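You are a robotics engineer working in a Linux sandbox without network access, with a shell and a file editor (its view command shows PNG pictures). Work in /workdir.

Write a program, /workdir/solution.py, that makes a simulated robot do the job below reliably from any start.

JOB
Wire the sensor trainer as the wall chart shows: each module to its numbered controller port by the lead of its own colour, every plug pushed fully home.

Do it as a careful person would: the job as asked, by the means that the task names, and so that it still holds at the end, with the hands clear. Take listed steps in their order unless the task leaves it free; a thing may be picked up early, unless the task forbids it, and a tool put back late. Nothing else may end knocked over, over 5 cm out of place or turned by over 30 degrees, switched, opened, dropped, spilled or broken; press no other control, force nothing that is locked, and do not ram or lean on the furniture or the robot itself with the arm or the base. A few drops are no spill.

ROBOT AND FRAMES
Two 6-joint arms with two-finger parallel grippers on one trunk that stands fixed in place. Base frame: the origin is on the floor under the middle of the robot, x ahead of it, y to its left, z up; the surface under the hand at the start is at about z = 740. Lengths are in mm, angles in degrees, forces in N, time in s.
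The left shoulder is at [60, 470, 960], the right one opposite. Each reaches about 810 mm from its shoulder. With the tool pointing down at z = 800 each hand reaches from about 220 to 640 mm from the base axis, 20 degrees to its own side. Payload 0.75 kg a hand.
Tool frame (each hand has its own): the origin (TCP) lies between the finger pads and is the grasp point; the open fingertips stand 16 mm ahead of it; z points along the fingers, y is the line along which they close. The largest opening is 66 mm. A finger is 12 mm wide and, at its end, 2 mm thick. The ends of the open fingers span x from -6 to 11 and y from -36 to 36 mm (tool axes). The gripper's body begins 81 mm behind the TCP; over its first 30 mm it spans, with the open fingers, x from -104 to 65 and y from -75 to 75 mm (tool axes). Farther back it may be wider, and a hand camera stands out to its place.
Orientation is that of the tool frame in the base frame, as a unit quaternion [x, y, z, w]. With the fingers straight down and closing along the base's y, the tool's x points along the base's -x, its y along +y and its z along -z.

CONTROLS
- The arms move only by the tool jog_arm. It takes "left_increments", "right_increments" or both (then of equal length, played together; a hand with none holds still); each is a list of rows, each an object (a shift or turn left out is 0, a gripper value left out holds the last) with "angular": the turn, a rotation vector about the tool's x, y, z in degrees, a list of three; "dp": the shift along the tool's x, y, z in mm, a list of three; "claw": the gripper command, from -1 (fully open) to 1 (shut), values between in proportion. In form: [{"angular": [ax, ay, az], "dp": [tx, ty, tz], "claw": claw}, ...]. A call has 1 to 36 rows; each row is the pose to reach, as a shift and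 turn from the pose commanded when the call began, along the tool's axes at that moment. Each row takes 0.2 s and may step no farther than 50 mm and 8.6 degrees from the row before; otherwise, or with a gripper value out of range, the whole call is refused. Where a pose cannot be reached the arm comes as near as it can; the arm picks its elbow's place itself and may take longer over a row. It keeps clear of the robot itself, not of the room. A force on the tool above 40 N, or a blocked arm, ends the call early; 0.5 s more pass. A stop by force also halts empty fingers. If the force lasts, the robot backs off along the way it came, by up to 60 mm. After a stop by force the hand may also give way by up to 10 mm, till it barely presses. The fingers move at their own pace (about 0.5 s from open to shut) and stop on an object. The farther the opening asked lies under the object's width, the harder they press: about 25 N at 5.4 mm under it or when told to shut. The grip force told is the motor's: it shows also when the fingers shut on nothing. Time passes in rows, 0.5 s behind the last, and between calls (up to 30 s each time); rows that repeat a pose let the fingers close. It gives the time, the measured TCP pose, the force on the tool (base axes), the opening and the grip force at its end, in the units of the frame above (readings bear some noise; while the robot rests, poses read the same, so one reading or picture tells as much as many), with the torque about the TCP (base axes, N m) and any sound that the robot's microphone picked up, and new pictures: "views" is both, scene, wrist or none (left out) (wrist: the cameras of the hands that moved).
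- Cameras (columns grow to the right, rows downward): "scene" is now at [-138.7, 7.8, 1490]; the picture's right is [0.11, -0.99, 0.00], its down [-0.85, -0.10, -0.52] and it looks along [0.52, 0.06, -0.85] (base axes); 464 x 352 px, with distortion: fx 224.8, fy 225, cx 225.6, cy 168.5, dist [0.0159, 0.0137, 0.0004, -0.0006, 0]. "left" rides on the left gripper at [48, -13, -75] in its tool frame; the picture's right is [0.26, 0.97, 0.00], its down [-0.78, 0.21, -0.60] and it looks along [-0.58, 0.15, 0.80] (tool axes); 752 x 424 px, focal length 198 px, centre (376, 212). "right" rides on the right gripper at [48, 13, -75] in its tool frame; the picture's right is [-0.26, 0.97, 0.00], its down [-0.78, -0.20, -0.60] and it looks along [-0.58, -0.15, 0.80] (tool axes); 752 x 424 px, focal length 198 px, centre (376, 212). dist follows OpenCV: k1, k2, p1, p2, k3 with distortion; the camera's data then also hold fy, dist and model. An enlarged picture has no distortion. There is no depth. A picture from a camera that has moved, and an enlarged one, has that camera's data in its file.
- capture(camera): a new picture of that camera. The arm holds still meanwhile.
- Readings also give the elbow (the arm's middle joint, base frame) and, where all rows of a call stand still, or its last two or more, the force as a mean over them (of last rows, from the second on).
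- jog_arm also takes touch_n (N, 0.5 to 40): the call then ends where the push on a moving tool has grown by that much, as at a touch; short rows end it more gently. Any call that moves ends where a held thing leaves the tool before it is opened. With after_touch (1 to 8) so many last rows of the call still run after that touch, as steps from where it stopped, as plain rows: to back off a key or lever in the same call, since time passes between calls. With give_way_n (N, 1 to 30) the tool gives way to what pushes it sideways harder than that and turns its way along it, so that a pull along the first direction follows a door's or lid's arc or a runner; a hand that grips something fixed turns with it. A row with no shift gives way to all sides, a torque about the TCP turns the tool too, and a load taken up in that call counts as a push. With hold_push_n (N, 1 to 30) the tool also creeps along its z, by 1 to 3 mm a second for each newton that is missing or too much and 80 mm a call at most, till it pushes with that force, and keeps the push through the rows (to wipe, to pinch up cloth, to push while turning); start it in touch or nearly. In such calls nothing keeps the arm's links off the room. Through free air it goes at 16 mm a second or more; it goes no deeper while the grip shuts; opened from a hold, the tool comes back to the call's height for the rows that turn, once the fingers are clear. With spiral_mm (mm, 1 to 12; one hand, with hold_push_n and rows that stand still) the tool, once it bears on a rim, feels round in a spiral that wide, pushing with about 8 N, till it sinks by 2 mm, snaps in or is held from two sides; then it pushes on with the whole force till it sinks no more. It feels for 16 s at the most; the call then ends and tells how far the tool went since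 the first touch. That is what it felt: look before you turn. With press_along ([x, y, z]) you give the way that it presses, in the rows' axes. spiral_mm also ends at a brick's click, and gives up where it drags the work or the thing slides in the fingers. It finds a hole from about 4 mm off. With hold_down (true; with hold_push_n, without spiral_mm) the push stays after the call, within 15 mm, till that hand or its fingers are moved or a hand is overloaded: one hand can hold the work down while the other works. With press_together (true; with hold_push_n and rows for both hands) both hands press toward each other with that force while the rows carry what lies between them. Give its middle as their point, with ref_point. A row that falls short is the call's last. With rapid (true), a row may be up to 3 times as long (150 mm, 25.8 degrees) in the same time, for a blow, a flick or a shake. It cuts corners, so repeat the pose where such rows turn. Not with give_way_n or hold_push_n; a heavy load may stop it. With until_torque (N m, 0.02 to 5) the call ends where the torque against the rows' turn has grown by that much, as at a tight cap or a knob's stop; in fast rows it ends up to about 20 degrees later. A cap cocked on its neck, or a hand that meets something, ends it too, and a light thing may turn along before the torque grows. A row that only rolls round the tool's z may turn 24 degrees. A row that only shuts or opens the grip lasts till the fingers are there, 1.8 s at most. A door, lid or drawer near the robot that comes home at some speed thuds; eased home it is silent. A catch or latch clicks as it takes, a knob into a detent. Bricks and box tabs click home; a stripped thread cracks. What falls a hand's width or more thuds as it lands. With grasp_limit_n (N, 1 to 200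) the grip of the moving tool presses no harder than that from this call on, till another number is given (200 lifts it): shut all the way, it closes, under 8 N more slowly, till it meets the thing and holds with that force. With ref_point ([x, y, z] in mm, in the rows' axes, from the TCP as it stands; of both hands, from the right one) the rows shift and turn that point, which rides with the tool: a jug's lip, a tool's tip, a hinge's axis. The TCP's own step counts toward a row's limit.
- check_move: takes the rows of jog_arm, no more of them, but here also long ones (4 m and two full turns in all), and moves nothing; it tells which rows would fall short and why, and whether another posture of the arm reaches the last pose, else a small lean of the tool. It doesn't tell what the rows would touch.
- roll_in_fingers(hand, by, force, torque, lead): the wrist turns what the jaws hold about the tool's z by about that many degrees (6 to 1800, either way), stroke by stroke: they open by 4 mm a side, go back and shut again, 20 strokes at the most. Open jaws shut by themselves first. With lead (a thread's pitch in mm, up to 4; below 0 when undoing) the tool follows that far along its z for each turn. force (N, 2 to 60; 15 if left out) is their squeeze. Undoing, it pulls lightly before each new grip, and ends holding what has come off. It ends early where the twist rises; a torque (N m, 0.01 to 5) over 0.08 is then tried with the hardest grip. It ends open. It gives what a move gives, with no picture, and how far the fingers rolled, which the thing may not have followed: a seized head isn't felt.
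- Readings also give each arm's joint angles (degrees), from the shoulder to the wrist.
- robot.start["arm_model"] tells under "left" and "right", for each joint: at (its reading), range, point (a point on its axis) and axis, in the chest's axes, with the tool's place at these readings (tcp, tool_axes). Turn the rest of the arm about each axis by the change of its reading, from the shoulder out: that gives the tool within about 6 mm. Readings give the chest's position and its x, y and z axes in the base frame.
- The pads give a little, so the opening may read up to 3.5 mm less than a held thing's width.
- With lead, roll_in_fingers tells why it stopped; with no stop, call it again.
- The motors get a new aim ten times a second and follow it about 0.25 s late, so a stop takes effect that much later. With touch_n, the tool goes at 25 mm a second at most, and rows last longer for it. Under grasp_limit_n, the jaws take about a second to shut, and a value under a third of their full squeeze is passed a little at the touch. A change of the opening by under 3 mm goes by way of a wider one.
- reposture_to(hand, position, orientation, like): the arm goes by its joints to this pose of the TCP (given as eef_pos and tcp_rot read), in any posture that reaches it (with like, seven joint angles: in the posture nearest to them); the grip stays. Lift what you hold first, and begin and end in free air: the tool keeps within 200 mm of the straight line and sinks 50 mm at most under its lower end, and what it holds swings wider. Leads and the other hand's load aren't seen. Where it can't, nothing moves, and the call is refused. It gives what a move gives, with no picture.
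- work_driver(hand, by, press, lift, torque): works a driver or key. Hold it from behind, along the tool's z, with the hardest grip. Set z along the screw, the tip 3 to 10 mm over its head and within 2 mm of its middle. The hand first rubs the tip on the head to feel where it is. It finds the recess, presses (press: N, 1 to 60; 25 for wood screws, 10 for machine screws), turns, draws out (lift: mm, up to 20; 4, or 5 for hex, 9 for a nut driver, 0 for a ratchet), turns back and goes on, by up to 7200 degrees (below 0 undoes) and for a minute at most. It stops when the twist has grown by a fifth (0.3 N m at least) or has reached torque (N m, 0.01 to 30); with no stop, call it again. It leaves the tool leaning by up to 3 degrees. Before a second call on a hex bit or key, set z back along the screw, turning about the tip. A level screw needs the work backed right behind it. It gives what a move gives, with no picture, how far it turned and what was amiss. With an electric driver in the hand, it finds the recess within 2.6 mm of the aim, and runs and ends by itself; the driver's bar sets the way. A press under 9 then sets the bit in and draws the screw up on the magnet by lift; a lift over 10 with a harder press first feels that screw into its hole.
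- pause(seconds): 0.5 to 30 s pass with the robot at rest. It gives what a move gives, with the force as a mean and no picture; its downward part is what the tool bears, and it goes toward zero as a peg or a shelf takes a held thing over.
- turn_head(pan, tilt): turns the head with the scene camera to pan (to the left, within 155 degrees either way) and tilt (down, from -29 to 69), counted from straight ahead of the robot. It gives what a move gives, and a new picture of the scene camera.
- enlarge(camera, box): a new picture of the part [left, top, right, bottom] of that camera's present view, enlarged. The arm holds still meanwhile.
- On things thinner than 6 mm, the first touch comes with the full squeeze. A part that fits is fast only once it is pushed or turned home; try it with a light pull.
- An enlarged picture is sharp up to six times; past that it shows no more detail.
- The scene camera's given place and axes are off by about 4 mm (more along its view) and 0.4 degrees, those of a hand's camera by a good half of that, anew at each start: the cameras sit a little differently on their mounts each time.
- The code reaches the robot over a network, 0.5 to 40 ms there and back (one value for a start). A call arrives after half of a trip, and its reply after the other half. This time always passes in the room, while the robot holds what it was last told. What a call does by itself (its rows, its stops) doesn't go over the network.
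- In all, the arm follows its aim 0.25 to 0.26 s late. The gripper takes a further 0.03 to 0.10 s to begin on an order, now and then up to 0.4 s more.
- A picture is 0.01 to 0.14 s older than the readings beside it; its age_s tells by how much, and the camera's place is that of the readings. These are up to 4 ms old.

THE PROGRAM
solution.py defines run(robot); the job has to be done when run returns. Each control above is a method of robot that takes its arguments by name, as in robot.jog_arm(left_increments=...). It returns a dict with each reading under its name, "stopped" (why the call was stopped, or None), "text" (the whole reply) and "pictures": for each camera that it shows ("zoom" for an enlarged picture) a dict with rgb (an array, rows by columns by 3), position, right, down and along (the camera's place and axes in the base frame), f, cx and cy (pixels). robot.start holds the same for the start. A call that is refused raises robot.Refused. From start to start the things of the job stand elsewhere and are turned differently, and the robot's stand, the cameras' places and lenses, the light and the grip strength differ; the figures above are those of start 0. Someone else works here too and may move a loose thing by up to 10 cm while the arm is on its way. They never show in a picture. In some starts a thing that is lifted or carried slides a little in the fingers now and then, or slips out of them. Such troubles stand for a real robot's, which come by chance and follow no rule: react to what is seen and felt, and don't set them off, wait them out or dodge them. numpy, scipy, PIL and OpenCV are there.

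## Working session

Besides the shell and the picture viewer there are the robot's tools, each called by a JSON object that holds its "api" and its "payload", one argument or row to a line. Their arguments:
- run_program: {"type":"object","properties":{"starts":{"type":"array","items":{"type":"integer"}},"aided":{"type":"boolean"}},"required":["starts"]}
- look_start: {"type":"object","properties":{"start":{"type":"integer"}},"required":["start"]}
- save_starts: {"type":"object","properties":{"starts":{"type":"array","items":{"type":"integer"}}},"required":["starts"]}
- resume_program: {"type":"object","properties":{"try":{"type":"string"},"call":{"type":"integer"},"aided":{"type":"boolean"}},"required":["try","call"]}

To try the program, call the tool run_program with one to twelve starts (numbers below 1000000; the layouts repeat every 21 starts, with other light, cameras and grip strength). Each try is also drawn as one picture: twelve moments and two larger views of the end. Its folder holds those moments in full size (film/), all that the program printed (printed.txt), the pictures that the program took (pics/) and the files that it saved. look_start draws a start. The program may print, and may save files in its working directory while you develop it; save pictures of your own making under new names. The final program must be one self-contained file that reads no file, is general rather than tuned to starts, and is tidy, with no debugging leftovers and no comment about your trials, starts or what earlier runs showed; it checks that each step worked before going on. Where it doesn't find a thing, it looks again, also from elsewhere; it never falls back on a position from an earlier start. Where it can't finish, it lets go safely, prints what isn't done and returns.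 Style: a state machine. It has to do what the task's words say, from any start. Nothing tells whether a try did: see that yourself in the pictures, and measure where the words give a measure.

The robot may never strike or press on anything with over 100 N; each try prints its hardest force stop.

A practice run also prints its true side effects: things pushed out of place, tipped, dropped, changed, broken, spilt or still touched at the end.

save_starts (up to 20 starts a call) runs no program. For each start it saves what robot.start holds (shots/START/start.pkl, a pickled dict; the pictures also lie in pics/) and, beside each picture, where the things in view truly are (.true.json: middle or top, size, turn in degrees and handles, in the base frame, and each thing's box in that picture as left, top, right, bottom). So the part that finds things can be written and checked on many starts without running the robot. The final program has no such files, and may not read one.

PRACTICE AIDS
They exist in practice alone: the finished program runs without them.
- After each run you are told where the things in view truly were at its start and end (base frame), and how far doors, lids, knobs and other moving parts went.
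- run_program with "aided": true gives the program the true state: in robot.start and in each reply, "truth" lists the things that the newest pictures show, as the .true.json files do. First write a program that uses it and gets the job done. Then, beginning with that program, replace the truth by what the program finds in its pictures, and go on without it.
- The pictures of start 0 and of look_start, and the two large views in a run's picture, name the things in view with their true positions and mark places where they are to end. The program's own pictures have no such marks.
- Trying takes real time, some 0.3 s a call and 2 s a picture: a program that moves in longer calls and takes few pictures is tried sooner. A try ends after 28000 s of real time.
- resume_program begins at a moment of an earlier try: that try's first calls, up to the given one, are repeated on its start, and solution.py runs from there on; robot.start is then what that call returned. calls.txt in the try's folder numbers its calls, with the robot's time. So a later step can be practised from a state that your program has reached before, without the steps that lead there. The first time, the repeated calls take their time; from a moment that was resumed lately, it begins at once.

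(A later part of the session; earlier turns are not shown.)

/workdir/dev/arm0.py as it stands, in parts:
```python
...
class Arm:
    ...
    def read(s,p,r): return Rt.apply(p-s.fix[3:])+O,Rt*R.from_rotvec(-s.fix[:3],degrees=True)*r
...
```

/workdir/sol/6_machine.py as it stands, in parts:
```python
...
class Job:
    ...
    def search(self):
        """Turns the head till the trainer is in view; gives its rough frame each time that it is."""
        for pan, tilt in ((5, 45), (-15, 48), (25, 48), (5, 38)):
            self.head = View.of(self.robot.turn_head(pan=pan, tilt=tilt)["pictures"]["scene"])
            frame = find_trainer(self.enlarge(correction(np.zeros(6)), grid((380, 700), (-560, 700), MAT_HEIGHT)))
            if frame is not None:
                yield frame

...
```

```bash
cd /workdir; python3 - <<'E'
import re
s=open('dev/sum.py').read()
s=s.replace("""m=re.search(r"colour='(\\w+)'.*y=(-?\\d+), w.*tries=(\\d+)\\) \\[(.*)\\] (\\w+) (\\d+) effort (.*)",l)""","""m=re.search(r"colour='(\\w+)'.*y=(-?\\d+), w.*tries=(\\d+)\\) \\[(.*)\\] (\\w+) (\\d+) effort (.*)",l)
            if not m:
                cur='HALF_IN '+l[:70]; continue""")
open('dev/sum.py','w').write(s)
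E
python3 dev/sum.py runs/017_start107 runs/017_start109 runs/017_start115 runs/017_start121 | cut -c1-400
```

```text
== runs/017_start107
 **CALIBRATE@10
blu 33>-18 #1 L27 e4.6 @26 t=23.5 p0.86 p0.81 heel(-3.2,-1.1,2.6) p0.81 heel(0.2,-0.9,2.5) h0.68/27.9 r-20 h0.68/28.0 hole(0.0,-0.2) c0.49 m0.75 IN(4.0,-0.6,1.2) <snap> P12:14.1
red 151>54 #1 L22 e0.7 @52 t=53.9 p0.90 p0.74 heel(-0.9,-1.0,1.9) h0.63/24.8 r0 h0.60/24.0 hole(0.2,0.0) c1.35 c1.24 c0.73 m1.01 IN(3.2,-0.2,0.3) <snap> P12:12.0 P16:13.3 <None stopped stopped in row 5 (left hand): the arm was blocked; the commanded po> P20:16.5
blu 87>170 #1 L22 e0.0 @86 t=93.7 p0.80 p0.79 heel(0.6,-0.5,2.6) <None stopped stopped in row 1 (left hand): the force on the tool passed its limi> h0.68/21.9 r0 h0.68/22.6 hole(None) h0.73/22.4 hole(0.2,0.4) c0.92 m0.72 IN(7.1,-0.1,1.5) <None stopped stopped in row 6 (left hand): the held thing left the tool; the com> P12:24.4 h0.17/8.5 **BACK_OFF@109 h0.75/20.6 hole(None) h0.55/27.3 hole(None) h
HALF_IN   task Socket(colour='blue', name='its module', y=170, wired=False, ha @122 t=136.3 p0.79 p0.86 heel(-4.2,1.8,-6.9) p0.79 heel(-2.8,-0.4,-3.7) p0.84 heel(-0.9,-0.2,-2.1) h0.69/20.6 P12:14.1 <snap> P16:15.5
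gre -33>90 #1 R27 e26.4 @141 t=157.4 p0.86 p0.76 heel(3.0,1.7,2.8) p0.81 heel(1.9,-1.3,2.7) h0.86/26.0 r0 **LAY_DOWN@151
gre -24>90 #2 L22 e0.0 @157 t=181.1 p0.74 p0.78 heel(-4.3,-1.1,3.1) p0.77 heel(-1.3,-2.3,2.3) p0.71 heel(-0.5,0.3,2.9) h0.65/23.5 r0 h0.60/23.0 hole(-0.1,0.3) c0.72 m1.17 IN(5.1,0.1,0.3) <snap> P12:14.9
yel 269>18 #1 L27 e1.9 @186 t=214.4 p0.88 p0.81 heel(-0.7,0.0,1.9) h0.65/25.9 r-10 h0.66/26.9 hole(0.0,-0.1) c1.25 c0.96 m2.25 IN(0.7,-2.4,-1.2) **BACK_OFF@208 h0.66/27.7 hole(0.1,-0.0) c0.56 m2.32 IN(0.4,-0.9,-2.7) **BACK_OFF@216 h0.66/26.6 hole(-0.1,-0.0) c0.29 m0.74 IN(4.6,-0.0,0.8) <snap> P12:14.1
yel 318>245 #1 L22 e0.0 @232 t=268.7 p0.80 p0.76 heel(-2.8,-0.8,2.3) p0.79 heel(-1.7,-2.0,2.4) h0.58/21.9 r0 h0.65/20.6 hole(-0.1,-0.0) c1.11 c0.63 m0.52 IN(4.5,-0.2,-0.3) <snap> P12:15.3
red 205>320 #1 L22 e0.0 @262 t=301.8 p0.88 p0.80 heel(-3.4,-2.2,2.9) p0.82 heel(-1.2,-1.7,2.3) h0.60/23.0 r0 h0.58/22.2 hole(0.2,-0.0) c0.86 m1.22 IN(2.9,0.3,1.0) **BACK_OFF@281 h0.59/25.7 hole(-0.1,-0.6) c0.57 m0.54 IN(3.6,0.1,0.4) <snap> P12:13.4 P16:18.6
ora -151>-54 #1 R22 e1.3 @297 t=339.2 p0.84 p0.79 heel(-0.3,2.0,3.1) h0.76/19.6 r10 h0.67/20.1 hole(-0.0,-0.7) c0.50 m0.51 IN(6.3,-0.6,0.2) <snap> P12:13.5 P16:14.8
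gre -85>-170 #1 R22 e4.3 @323 t=370.7 p0.82 p0.80 heel(2.3,2.7,2.9) p0.81 heel(-0.8,0.9,3.0) h0.70/21.1 r0 h0.64/20.6 hole(-0.2,0.2) c0.96 m0.77 IN(2.2,-0.6,0.2) **BACK_OFF@342 h0.62/21.4 hole(-0.4,-0.3) c0.90 m1.10 IN(4.0,-0.4,-0.1) <snap> P12:14.5
whi -269>-90 #1 R22 e0.4 @357 t=408.1 p0.89 p0.84 heel(3.2,0.6,1.9) p0.82 heel(0.2,1.6,1.9) h0.71/22.5 r0 h0.76/21.2 hole(-0.3,0.2) c0.51 m0.74 IN(3.2,-0.5,0.0) <snap> P12:13.3 P16:13.7 P20:14.1 <None stopped stopped in row 1 (right hand): the arm was blocked; the commanded p>
whi -322>-245 #1 R22 e0.0 @385 t=440.8 p0.89 p0.83 heel(-0.9,0.9,1.8) h0.66/19.7 r0 h0.60/21.0 hole(-0.3,0.1) c0.83 m0.49 IN(3.6,-0.6,0.4) <snap> P12:13.9 P16:14.2
ora -204>-320 #1 R22 e0.0 @410 t=468.4 p0.84 p0.81 heel(-0.0,0.9,1.9) h0.67/23.7 r0 h0.61/23.9 hole(-0.5,0.4) c1.00 m0.23 IN(2.8,-0.5,-0.6) **BACK_OFF@427 h0.56/24.0 hole(-0.9,-0.4) c1.19 c1.21 c0.71 m0.79 IN(2.9,-0.0,0.1) **BACK_OFF@443 h0.64/23.6 hole(-1.3,-0.1) c1.15 c0.67 m0.29 IN(2.5,0.3,-0.8) **BACK_OFF@455 h0.60/24.5 hole(-0.8,-0.0) c0.77 m0.67 IN(3.5,-0.1,0.3) <snap> P12:13.8 P16:13.9 P20:
['  seat 320 True 13.5 0.62;  seat 54 True 13.3 0.64;  seat -320 True 14.2 0.66;  seat -54 True 13.8 0.82;  seat 245 True 13.9 0.59;  seat 18 True 13.4 0.62;  seat -170 True 13.6 0.49;  seat 90 True 13.2 0.57;  seat 170 True 13.3 0.64;  seat -18 True 13.2 0.62;  seat -245 True 13.9 0.74;  seat -90 True 15.0 0.72;']
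== runs/017_start109
 **CALIBRATE@10
blu 33>-18 #1 L22 e0.0 @26 t=23.5 p0.87 p0.77 heel(1.1,-3.0,2.2) p0.81 heel(-0.4,-1.5,2.7) h0.65/21.0 r0 h0.66/21.1 hole(-0.1,-0.0) c1.54 c0.47 m0.85 IN(7.7,0.3,0.9) <snap> P12:15.0
red 151>54 #1 L22 e0.0 @56 t=56.5 p0.89 p0.82 heel(0.7,-2.3,2.5) p0.75 heel(1.0,-0.8,2.3) <None stopped stopped in row 1 (left hand): the force on the tool passed its limi> h0.12/39.5 **LAY_DOWN@66
red 148>54 #2 L22 e0.0 @72 t=77.8 p0.84 p0.78 heel(1.3,-1.7,2.3) h0.75/24.2 r0 h0.72/22.7 hole(-0.1,0.3) c0.36 m0.41 IN(5.9,0.4,1.0) <snap> P12:14.8
blu 86>170 #1 L22 e0.0 @96 t=103.7 p0.80 p0.83 heel(1.4,-1.4,2.4) h0.69/21.5 r0 h0.69/23.2 hole(0.3,0.6) c0.68 m0.97 IN(5.2,0.1,0.1) <snap> P12:15.1
gre -33>90 #1 L22 e0.0 @120 t=129.2 p0.85 p0.80 heel(-0.4,-1.1,2.4) h0.66/22.9 r0 h0.72/23.6 hole(-0.0,0.3) c0.81 m0.48 IN(6.6,0.1,0.5) <snap> P12:15.0
yel 269>18 #1 L18 e1.6 @144 t=156.3 p0.82 p0.79 heel(0.2,0.4,2.4) h0.82/18.5 r0 h0.81/18.1 hole(-0.2,0.1) c0.39 m2.23 IN(1.2,-1.8,-1.9) **BACK_OFF@161 h0.74/18.9 hole(-0.1,-0.0) c1.05 m0.72 IN(4.6,0.2,0.2) <snap> P12:14.4
yel 319>245 #1 L22 e0.0 @176 t=191.8 p0.81 p0.83 heel(-2.0,-2.2,2.3) p0.76 heel(-1.6,-1.4,2.5) <None stopped stopped in row 1 (left hand): the force on the tool passed its limi> **LAY_DOWN@185
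yel 318>245 #2 L22 e0.0 @191 t=213.2 p0.79 p0.86 heel(-3.7,-3.5,2.4) p0.78 heel(-0.8,0.4,1.8) h0.71/21.6 r0 h0.73/21.4 hole(0.2,0.7) c0.94 m1.10 IN(4.6,0.5,0.8) <snap> P12:14.6
red 205>320 #1 L18 e0.6 @217 t=242.2 p0.86 p0.80 heel(-1.8,-1.8,2.8) h0.74/18.9 r0 h0.70/18.9 hole(-0.1,0.5) c0.73 m0.51 IN(4.5,0.3,0.7) <snap> P12:15.1
ora -151>-54 #1 R27 e2.6 @241 t=268.2 p0.83 p0.80 heel(2.9,1.3,2.6) p0.76 heel(0.8,1.8,2.8) h0.63/27.0 r10 h0.60/27.3 hole(0.3,0.2) c2.57 c0.35 m0.58 IN(5.6,-0.5,0.4) <snap> P12:13.9 <None stopped stopped in row 6 (right hand): the arm was blocked; the commanded p> P16:14.7
gre -86>-170 #1 R22 e8.5 @272 t=304.6 p0.83 p0.79 heel(-2.5,1.1,3.2) h0.64/22.0 r0 h0.57/22.9 hole(-0.3,0.8) c1.01 m1.07 IN(5.3,-0.4,0.3) <snap> P12:14.6
whi -270>-90 #1 R22 e0.7 @297 t=334.3 p0.87 p0.80 heel(-0.6,1.1,2.0) h0.63/21.5 r10 h0.62/21.3 hole(0.3,0.3) c0.54 m0.66 IN(6.1,-0.6,0.6) <snap> P12:12.8 P16:14.1
whi -323>-245 #1 R22 e0.0 @322 t=364.6 p0.84 p0.81 heel(0.1,0.6,2.2) h0.58/24.4 r0 h0.57/27.6 hole(-0.1,1.4) c0.40 m0.29 IN(4.4,0.2,0.4) <snap> P12:13.2 P16:15.2
ora -204>-320 #1 R22 e0.0 @347 t=392.4 p0.86 p0.76 heel(0.6,-1.4,2.8) h0.54/22.5 r0 h0.55/22.9 hole(-0.1,1.4) c0.71 m0.14 IN(4.3,-0.3,-0.5) <snap> P12:14.0 P16:14.0 **REPORT@372
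['  seat 320 True 13.9 0.63;  seat 54 True 13.5 0.63;  seat -320 True 14.1 0.65;  seat -54 True 13.5 0.69;  seat 245 True 13.0 0.67;  seat 18 True 13.3 0.64;  seat -170 True 13.8 0.65;  seat 90 True 13.8 0.71;  seat 170 True 13.5 0.58;  seat -18 True 13.6 0.66;  seat -245 True 14.1 0.83;  seat -90 True 15.1 0.58;']
== runs/017_start115
 **CALIBRATE@10
blu 33>-18 #1 L22 e0.0 @26 t=25.0 p0.83 p0.81 heel(-0.6,-2.2,2.9) p0.81 heel(0.6,-1.0,2.5) h0.65/22.8 r0 h0.65/22.8 hole(-1.4,4.7) c0.44 m1.03 IN(4.7,-0.5,0.6) <snap> P12:16.0
red 151>54 #1 L22 e0.0 @52 t=53.1 p0.85 p0.77 heel(3.3,-0.8,2.1) p0.79 heel(0.3,-1.1,2.5) h0.68/20.9 r0 h0.67/20.9 hole(-0.8,3.0) c1.12 c0.67 m0.82 IN(4.7,-0.3,0.5) <snap> P12:16.1
blu 86>170 #1 L22 e0.0 @82 t=85.7 p0.87 p0.82 heel(0.9,-2.1,2.6) h0.71/23.0 r0 h0.61/23.0 hole(-0.7,0.9) c0.69 m1.15 IN(5.2,-0.3,0.7) <snap> P12:15.0
gre -33>90 #1 L22 e0.0 @106 t=111.0 p0.82 p0.71 heel(-0.6,-0.9,2.5) h0.67/21.8 r0 h0.65/21.5 hole(-0.6,1.7) c0.08 m0.39 IN(5.2,-0.4,0.7) <snap> P12:15.7
yel 269>18 #1 L18 e0.9 @130 t=137.3 p0.87 p0.80 heel(-2.9,0.8,2.8) p0.76 heel(-0.2,0.1,2.5) <None stopped stopped in row 1 (left hand): the force on the tool passed its limi> h0.69/22.4 r0 h0.76/20.3 hole(-0.5,2.4) c0.26 m0.93 IN(8.4,0.4,2.6) <None stopped stopped in row 7 (left hand): the held thing left the tool; the com> P12:23.0 h0.22/23.9 **BACK_OFF@153 h0.23/-25.2 **LAY_DOWN@156
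HALF_IN   task Socket(colour='yellow', name='port 3', y=18, wired=False, half_ @162 t=177.5 p0.77 p0.79 heel(-4.2,2.6,-6.5) p0.78 heel(-1.7,-0.4,-5.7) p0.77 heel(1.0,0.0,-3.5)
HALF_IN   task Socket(colour='yellow', name='port 3', y=18, wired=False, half_ @175 t=191.4 p0.74 p0.83 heel(-3.0,2.5,-6.7) p0.80 heel(-1.9,1.2,-5.8) p0.81 heel(-0.3,-1.3,-2.9) h0.76/20.5 <snap> P12:16.0
yel 320>245 #1 L22 e0.0 @193 t=211.8 p0.80 p0.81 heel(-1.3,-0.1,2.5) <None stopped stopped in row 1 (left hand): the force on the tool passed its limi> h0.62/22.3 r0 h0.60/22.0 hole(-1.4,-0.1) c0.17 m1.27 IN(4.6,0.3,1.0) P12:14.2 P16:18.6 P20:18.9 h0.59/26.7
red 204>320 #1 L22 e0.0 @220 t=240.6 p0.83 p0.79 heel(-3.6,0.3,2.0) p0.79 heel(-1.3,-0.8,3.0) h0.55/18.1 r0 h0.51/19.1 hole(-1.3,0.2) c0.75 m1.08 IN(4.8,-0.0,1.0) <snap> P12:15.4
ora -151>-54 #1 L27 e5.0 @247 t=270.3 p0.84 p0.75 heel(-0.1,-1.3,2.4) h0.61/25.7 r0 h0.65/25.5 hole(-0.7,2.6) c1.09 m1.68 IN(6.6,-0.6,0.6) <snap> P12:15.7
gre -85>-170 #1 L27 e5.0 @272 t=300.5 p0.84 p0.77 heel(0.3,0.8,1.8) h0.67/29.0 r-20 h0.66/28.4 hole(None) h0.64/27.9 hole(None) h0.62/27.8 hole(None) **LAY_DOWN@287
gre -128>-170 #2 R22 e0.3 @293 t=328.9 p0.85 p0.79 heel(-0.6,1.2,2.8) h0.63/24.5 r0 h0.58/24.0 hole(0.0,0.6) c2.19 c0.25 m0.64 IN(5.8,-0.5,0.2) <snap> P12:14.6
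whi -269>-90 #1 R22 e3.0 @321 t=361.9 p0.96 p0.88 heel(1.0,1.9,2.1) h0.57/22.3 r20 h0.59/23.4 hole(0.4,-0.0) c0.98 m1.17 IN(3.6,-0.3,0.6) <snap> P12:13.4 <None stopped stopped in row 6 (right hand): the arm was blocked; the commanded p> P16:13.4
whi -322>-245 #1 R22 e0.0 @346 t=392.4 p0.92 p0.87 heel(1.7,3.1,1.7) p0.84 heel(-0.8,1.3,2.0) h0.63/22.0 r0 h0.60/21.7 hole(-0.0,0.8) c0.36 m0.80 IN(6.1,-0.2,-0.9) <snap> P12:14.2
ora -204>-320 #1 R22 e0.0 @372 t=421.6 p0.85 p0.89 heel(-1.8,1.5,2.8) h0.69/23.0 r0 h0.57/24.5 hole(0.0,0.6) c1.20 c0.22 m0.71 IN(3.9,-0.0,-0.3) <snap> P12:14.6 **REPORT@400
['  seat 320 True 13.5 0.68;  seat 54 True 13.5 0.75;  seat -320 True 14.0 0.75;  seat -54 True 14.0 0.74;  seat 245 True 12.7 0.68;  seat 18 True 13.8 0.72;  seat -170 True 14.0 0.71;  seat 90 True 13.8 0.69;  seat 170 True 12.8 0.62;  seat -18 True 13.4 0.70;  seat -245 True 13.9 0.83;  seat -90 True 15.3 0.81;']
== runs/017_start121
 **CALIBRATE@10
blu 33>-18 #1 L22 e0.0 @26 t=24.2 p0.93 p0.79 heel(0.3,-1.6,2.6) h0.67/21.2 r0 h0.71/21.6 hole(-0.1,0.0) c0.56 m1.01 IN(2.2,-1.1,-0.7) **BACK_OFF@43 h0.72/20.7 hole(-0.1,0.1) c0.53 m0.15 IN(8.5,-0.0,0.6) <snap> P12:15.5
red 151>54 #1 L18 e2.1 @58 t=58.2 p0.81 <None stopped stopped in row 7 (left hand): the force on the tool passed its limi>
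red 151>54 #2 L18 e2.1 @66 t=67.2 p0.84 p0.80 heel(-0.3,-0.3,2.6) h0.70/15.3 r0 h0.67/14.9 **LAY_DOWN@77
blu 86>170 #1 L18 e0.6 @83 t=89.1 p0.81 p0.85 heel(1.5,-0.4,2.3) h0.73/18.8 r0 h0.57/18.3 hole(0.2,0.2) c0.54 m1.18 IN(2.2,-0.2,-0.4) **BACK_OFF@100 h0.67/16.2 hole(0.1,-0.0) c0.92 m0.83 IN(5.7,-0.1,0.3) <snap> P12:15.3
red 51>54 #3 L18 e0.6 @115 t=122.2 p0.83 p0.76 heel(2.6,-0.6,1.9) p0.76 heel(0.3,-0.4,2.4) h0.78/17.0 r0 h0.73/15.8 hole(0.1,0.1) c2.01 c0.59 m1.37 IN(5.7,-0.2,0.5) <snap> P12:15.2
gre -33>90 #1 L22 e0.0 @145 t=155.4 p0.85 p0.82 heel(0.5,-1.2,2.8) h0.71/22.8 r0 h0.75/23.0 hole(-0.0,0.1) c0.82 m0.65 IN(5.2,0.0,0.8) <snap> P12:15.3
yel 269>18 #1 L18 e8.2 @169 t=181.5 p0.86 p0.71 heel(1.1,1.6,1.4) h0.67/20.0 r0 h0.85/16.2 hole(-0.1,0.3) c0.29 m0.06 IN(6.7,0.5,0.7) <snap> P12:15.0
yel 319>245 #1 L18 e0.6 @193 t=207.4 p0.82 p0.72 heel(2.2,-2.5,2.2) p0.83 heel(-1.5,-1.6,3.0) h0.65/17.7 r0 h0.56/15.0 hole(-0.2,-0.0) c0.27 m0.59 IN(5.1,0.5,1.1) P12:12.7 P16:19.4 P20:25.3 h0.65/27.2
HALF_IN   task Socket(colour='yellow', name='its module', y=245, wired=False,  @222 t=238.6 p0.81 p0.75 heel(-0.8,1.4,1.1) h0.64/16.8 <snap> P12:14.6
red 204>320 #1 L18 e0.6 @236 t=253.3 p0.77 p0.82 heel(0.1,-1.3,3.0) h0.60/21.0 r0 h0.62/20.4 hole(-0.0,0.2) c0.22 m0.27 IN(5.2,-0.7,1.2) <snap> P12:14.2
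ora -151>-54 #1 L22 e0.0 @260 t=278.4 p0.88 p0.75 heel(0.6,-1.0,1.8) h0.65/21.9 r0 h0.72/21.8 hole(0.1,-0.0) c0.82 m0.09 IN(6.1,0.2,1.1) <snap> P12:15.1
gre -85>-170 #1 L22 e0.0 @284 t=305.6 p0.87 p0.75 heel(1.4,-0.4,2.6) h0.73/21.0 r0 h0.75/19.7 hole(-0.0,0.2) c1.61 c0.52 m0.92 IN(8.1,0.5,0.7) <snap> P12:15.1
whi -269>-90 #1 R27 e15.3 @312 t=339.4 p0.94 p0.89 heel(0.5,3.5,2.1) p0.89 heel(0.2,1.6,1.5) h0.64/28.7 r30 h0.67/27.0 hole(-0.3,0.3) c0.30 m0.90 IN(4.8,-0.5,-0.1) <snap> P12:11.8 <None stopped stopped in row 5 (right hand): the arm was blocked; the commanded p> P16:12.8
whi -323>-245 #1 R22 e0.0 @339 t=372.4 p0.87 p0.86 heel(1.4,1.5,2.1) h0.70/24.4 r0 h0.69/25.6 hole(-0.1,-0.2) c0.87 m0.79 IN(4.6,-0.5,0.7) <snap> P12:14.0
ora -203>-320 #1 L22 e25.0 @363 t=400.9 p0.86 p0.80 heel(1.6,-2.5,1.7) p0.79 heel(-0.2,-0.4,2.3) h0.71/23.1 r-30 **LAY_DOWN@373
ora -190>-320 #2 R22 e0.5 @379 t=424.0 p0.88 p0.81 heel(0.9,1.2,2.4) h0.64/24.3 r0 h0.58/23.1 hole(-0.1,0.0) c0.37 m0.22 IN(7.1,-0.1,0.5) <snap> P12:13.9 P16:23.1 **REPORT@404
['  seat 320 True 12.8 0.60;  seat 54 True 13.5 0.65;  seat -320 True 14.2 0.66;  seat -54 True 13.9 0.70;  seat 245 True 13.4 0.66;  seat 18 True 13.6 0.72;  seat -170 True 14.0 0.61;  seat 90 True 13.7 0.67;  seat 170 True 13.3 0.61;  seat -18 True 13.3 0.65;  seat -245 True 14.0 0.72;  seat -90 True 15.2 0.80;']
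```

```bash
cd /workdir; ls runs/017_start109 | grep -v '^[dv][0-9]' ; sed -n 60,70p runs/017_start109/calls.txt | cut -c1-400; for r in 107 109 115 121; do echo == $r; grep -B3 -A14 "passed its limit" runs/017_start$r/printed.txt | cut -c1-260; done
```

```text
calls.txt
film
film.png
pics
printed.txt
solution.py
wall.pkl
60 62.2 s jog_arm
61 62.2 s enlarge
62 64.0 s jog_arm
63 64.0 s enlarge
64 64.9 s jog_arm
65 66.4 s jog_arm
66 66.4 s enlarge
67 72.9 s jog_arm
68 74.2 s jog_arm
69 75.9 s jog_arm
70 77.8 s reposture_to
== 107
   90 settle left [-74.21  86.12  19.93] err [ 0.34 -0.81  2.98] [-0.16 -0.13  0.11] F [-8.   6.6  6.7] gap 17.8 [-0.04  0.28  0.08 -0.05 -0.19 -0.06]
   plug 0.79 [-70.84  86.52   6.12] [ 1.   -0.04  0.01] moved [-0.83 -0.23  0.21]
   heel off [ 0.56 -0.48  2.65]
   heard None stopped stopped in row 1 (left hand): the force on the tool passed its limit at 40 N (the readings are from after the stop); the commanded pose is now the measured one clock: 101.1
left_eef_pos: [484.3, 104.0, 770.1]
left_tcp_rot: [0.023, 0.981, 0.01, 0.192]
left_contact_force: [-1.2, -0.2, -0.5]
left_mean force: [-8.83, 7.7, 7.54]
left_ft_torque: [-0.08, 0.01, -0.01]
left_finger_gap: 21.1
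left_finger_force: 3.4
left_joint angles: [46.5, 46.6, 0.0, 77.5, -24.1, 43
   93 move left [-69.28  82.41  59.57] err [ 4.04 -3.5  11.02] [-0.83 -1.05 -0.05] F [ 0.7 -1.1 -4.9] gap 11.6
   held 0.68 [ 0.15  0.91 15.59] tilt 21.9 yaw 0.4 tip [-24.9    1.07  25.67]
94 CARRY 102.0 blue its module
   seating 0.0 0
   95 settle left [-42.53 163.57  52.32] err [ 4.15 -5.63  9.8 ] [-0.72 -0.84  0.06] F [-6.9  3.7  0.6] gap 11.6 [-0.22  0.47  1.11 -0.19 -0.51 -0.02]
   locate 7 6 6 [ 0.08  0.02  0.14 -0.15  0.06  0.21]
== 109
   62 settle left [-73.23 150.2   20.58] err [ 2.   -2.52  4.31] [ 0.3  -0.6  -0.11] F [-9.9  5.2 15. ] gap 18.5 [-0.38  0.3   0.53  0.46 -0.87 -0.35]
   plug 0.75 [-70.31 150.8    6.31] [ 1.  0. -0.] moved [ 0.22 -0.59 -0.03]
   heel off [ 1.   -0.81  2.33]
   heard None stopped stopped in row 1 (left hand): the force on the tool passed its limit at 40 N (the readings are from after the stop); the commanded pose is now the measured one clock: 64.9
left_eef_pos: [419.5, 225.8, 771.6]
left_tcp_rot: [0.014, 0.978, 0.01, 0.21]
left_contact_force: [-0.2, 0.4, 0.1]
left_mean force: [-10.44, 6.99, 17.62]
left_ft_torque: [-0.19, -0.04, -0.04]
left_finger_gap: 10.5
left_finger_force: 33.5
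left_joint angles: [41.7, 28.3, 0.0, 115.6, -43.4, 
   65 move left [-67.5  147.05  54.88] err [ 4.99 -2.86  5.88] [-0.5  -0.47 -0.37] F [ 0.8 -0.4 -5. ] gap 10.8
   held 0.12 [ 8.85 -0.84 27.83] tilt 39.5 yaw 0.6 tip [-12.    -0.54  44.99]
66 LAY_DOWN 66.4 red port 2
   spot [-75.  50.   6.] 2.0
   67 settle left [-75.7   48.65  27.13] err [ 1.49 -1.34  5.45] [-0.13 -0.32 -0.23] F [ 0.2 -0.6  2.6] gap 10.8 [-0.    0.55  0.2  -0.1  -0.36  0.47]
67 RELEASE 72.9 red port 2
--
   182 settle left [-72.04 313.83  21.12] err [ 1.29 -2.23  4.3 ] [ 0.4  -0.12 -0.33] F [-12.9   1.7  18.6] gap 18.5 [-0.46  0.45  0.41 -0.29 -0.96  0.48]
   plug 0.76 [-70.33 317.63   6.78] [0.6  0.8  0.03] moved [-0.12 -0.15 -0.03]
   heel off [-1.62 -1.36  2.54]
   heard None stopped stopped in row 1 (left hand): the force on the tool passed its limit at 40 N (the readings are from after the stop); the commanded pose is now the measured one clock: 200.9
left_eef_pos: [420.7, 390.7, 772.7]
left_tcp_rot: [-0.429, 0.878, 0.095, 0.19]
left_contact_force: [0.8, -0.6, 0.2]
left_mean force: [-12.61, 2.27, 20.05]
left_ft_torque: [-0.2, -0.03, 0.03]
left_finger_gap: 13.8
left_finger_force: 0.1
left_joint angles: [25.0, 24.9, 0.0, 122.4, -44.1, 
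   185 move left [-67.68 312.58  53.33] err [ 3.9  -0.78  3.84] [-0.39 -0.26 -0.52] F [-0.9  0.2 -4.5] gap 13.8
185 LAY_DOWN 201.8 yellow its module
   spot [-75. 120.   6.] 3.7
   186 settle left [-77.46 117.27  27.11] err [ 1.24 -2.71  5.27] [-0.3  -0.47 -0.63] F [ 0.4 -1.6  1.9] gap 13.8 [-0.13  0.62  0.12 -0.09 -0.06  0.63]
186 RELEASE 208.7 yellow its module
   188 move left [-129.59  118.7   133.82] err [1.26 1.08 4.93] [-0.27 -0.52 -0.59] F [ 4.  -5.1 -2.1] gap 17.8
== 115
   136 settle left [-73.19 267.64  18.73] err [-0.15 -0.1   4.16] [ 0.19 -0.31 -0.25] F [-14.1   2.3  20.4] gap 17.6 [-0.13  0.79 -0.22  0.43 -0.35 -0.19]
   plug 0.76 [-69.91 267.72   4.77] [ 1.   -0.    0.01] moved [ 0.22 -0.27  0.02]
   heel off [-0.19  0.09  2.54]
   heard None stopped stopped in row 1 (left hand): the force on the tool passed its limit at 40 N (the readings are from after the stop); the commanded pose is now the measured one clock: 146.0
left_eef_pos: [434.8, 392.2, 768.3]
left_tcp_rot: [0.056, 0.987, 0.023, 0.149]
left_contact_force: [0.3, -0.5, 1.5]
left_mean force: [-14.42, 2.18, 19.9]
left_ft_torque: [-0.08, 0.0, 0.07]
left_finger_gap: 10.6
left_finger_force: 32.7
left_joint angles: [14.8, 22.4, 0.0, 126.1, -21.5, 1
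   139 move left [-67.55 266.65  52.69] err [ 4.   -0.54  5.87] [-0.18 -0.66 -0.03] F [-0.8  0.  -5.4] gap 11.4
   held 0.69 [ 2.02  0.41 13.32] tilt 22.4 yaw 1.9 tip [-22.94   1.3   23.6 ]
140 CARRY 147.0 yellow port 3
   seating 0.0 0
   141 settle left [-41.55  18.56  47.77] err [2.67 0.89 6.69] [ 0.01 -0.72 -0.22] F [-4.7  5.8  0.9] gap 11.4 [ 0.13  0.74 -0.07  0.57 -0.16  0.07]
   locate 11 11 11 [ 0.27  0.25  0.04 -0.5   0.12 -2.27]
--
   197 settle left [-71.79 313.91  19.48] err [-0.87 -2.19  4.36] [ 0.57  0.24 -0.42] F [-17.8   0.7  30.1] gap 15.6 [-0.62  0.6   0.12 -0.54 -1.16  0.76]
   plug 0.81 [-67.27 318.44   5.07] [ 0.59  0.81 -0.  ] moved [ 0.89 -1.29  0.99]
   heel off [-1.26 -0.13  2.47]
   heard None stopped stopped in row 1 (left hand): the force on the tool passed its limit at 40 N (the readings are from after the stop); the commanded pose is now the measured one clock: 219.0
left_eef_pos: [442.5, 439.9, 774.2]
left_tcp_rot: [-0.386, 0.895, 0.122, 0.188]
left_contact_force: [-0.8, -0.6, 3.2]
left_mean force: [-16.78, 0.05, 28.89]
left_ft_torque: [-0.2, -0.09, -0.05]
left_finger_gap: 10.8
left_finger_force: 31.7
left_joint angles: [17.1, 25.8, 0.0, 120.7, -46
   200 move left [-68.22 312.22  47.49] err [ 0.73 -1.07 -0.3 ] [-0.21  0.12  0.05] F [-0.4  0.3 -4. ] gap 10.8
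   held 0.62 [-0.52  1.   15.14] tilt 22.3 yaw 0.7 tip [-25.51   1.35  25.37]
201 CARRY 219.9 yellow its module
   seating 0.0 0
   202 settle left [-46.81 243.18  42.92] err [ 0.42 -0.98  1.1 ] [0.05 0.08 0.21] F [-5.6  2.   2.4] gap 10.8 [-0.2   0.06  0.27  0.06 -0.49 -0.38]
203 AIM 223.8 yellow its module
== 121
   learn left cost 3 slop [ 0.06  0.    0.    0.06  0.18 -0.09] jump [-0.06  0.05  0.09] [ 0.01 -0.09 -0.08  0.13  0.95 -0.45  4.66  2.04  1.05  0.07 -0.57  0.    0.06  0.08  0.02]
   plug 0.81 [-70.27 151.01   5.49] [ 1.   -0.    0.02] moved [-0.16 -0.17 -0.51]
61 GRASP 61.4 red port 2
   heard None stopped stopped in row 7 (left hand): the force on the tool passed its limit at 40 N (the readings are from after the stop); the commanded pose is now the measured one clock: 63.6
left_eef_pos: [410.1, 342.4, 770.8]
left_tcp_rot: [-0.003, 0.986, -0.005, 0.166]
left_contact_force: [1.5, 0.2, 1.4]
left_ft_torque: [0.04, -0.05, -0.05]
left_finger_gap: 17.4
left_finger_force: 0.1
left_joint angles: [23.9, 20.7, 0.0, 129.4, -30.8, 14.1, 53.1]
left_elbow: [207.9, 405.1,
   62 settle left [-74.4  150.92  20.02] err [-0.78 -0.11  3.67] [ 0.04  0.18 -0.37] F [1.5 0.2 1.4] gap 17.4 [ 0.02  0.74 -0.06 -2.13 -0.62  2.54]
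62 RELEASE 63.6 red port 2
   63 move left [-124.07  149.1   126.16] err [ 1.86 -1.92  3.09] [-0.19 -0.65  0.17] F [ 4.8 -3.  -2.8] gap 17.6
63 SURVEY 65.4 red port 2
   locate 20 19 19 [ 0.06 -0.    0.   -0.08  0.05  0.24]
   locate 22 21 21 [ 0.01  0.02 -0.1   0.01 -0.04 -0.2 ]
```

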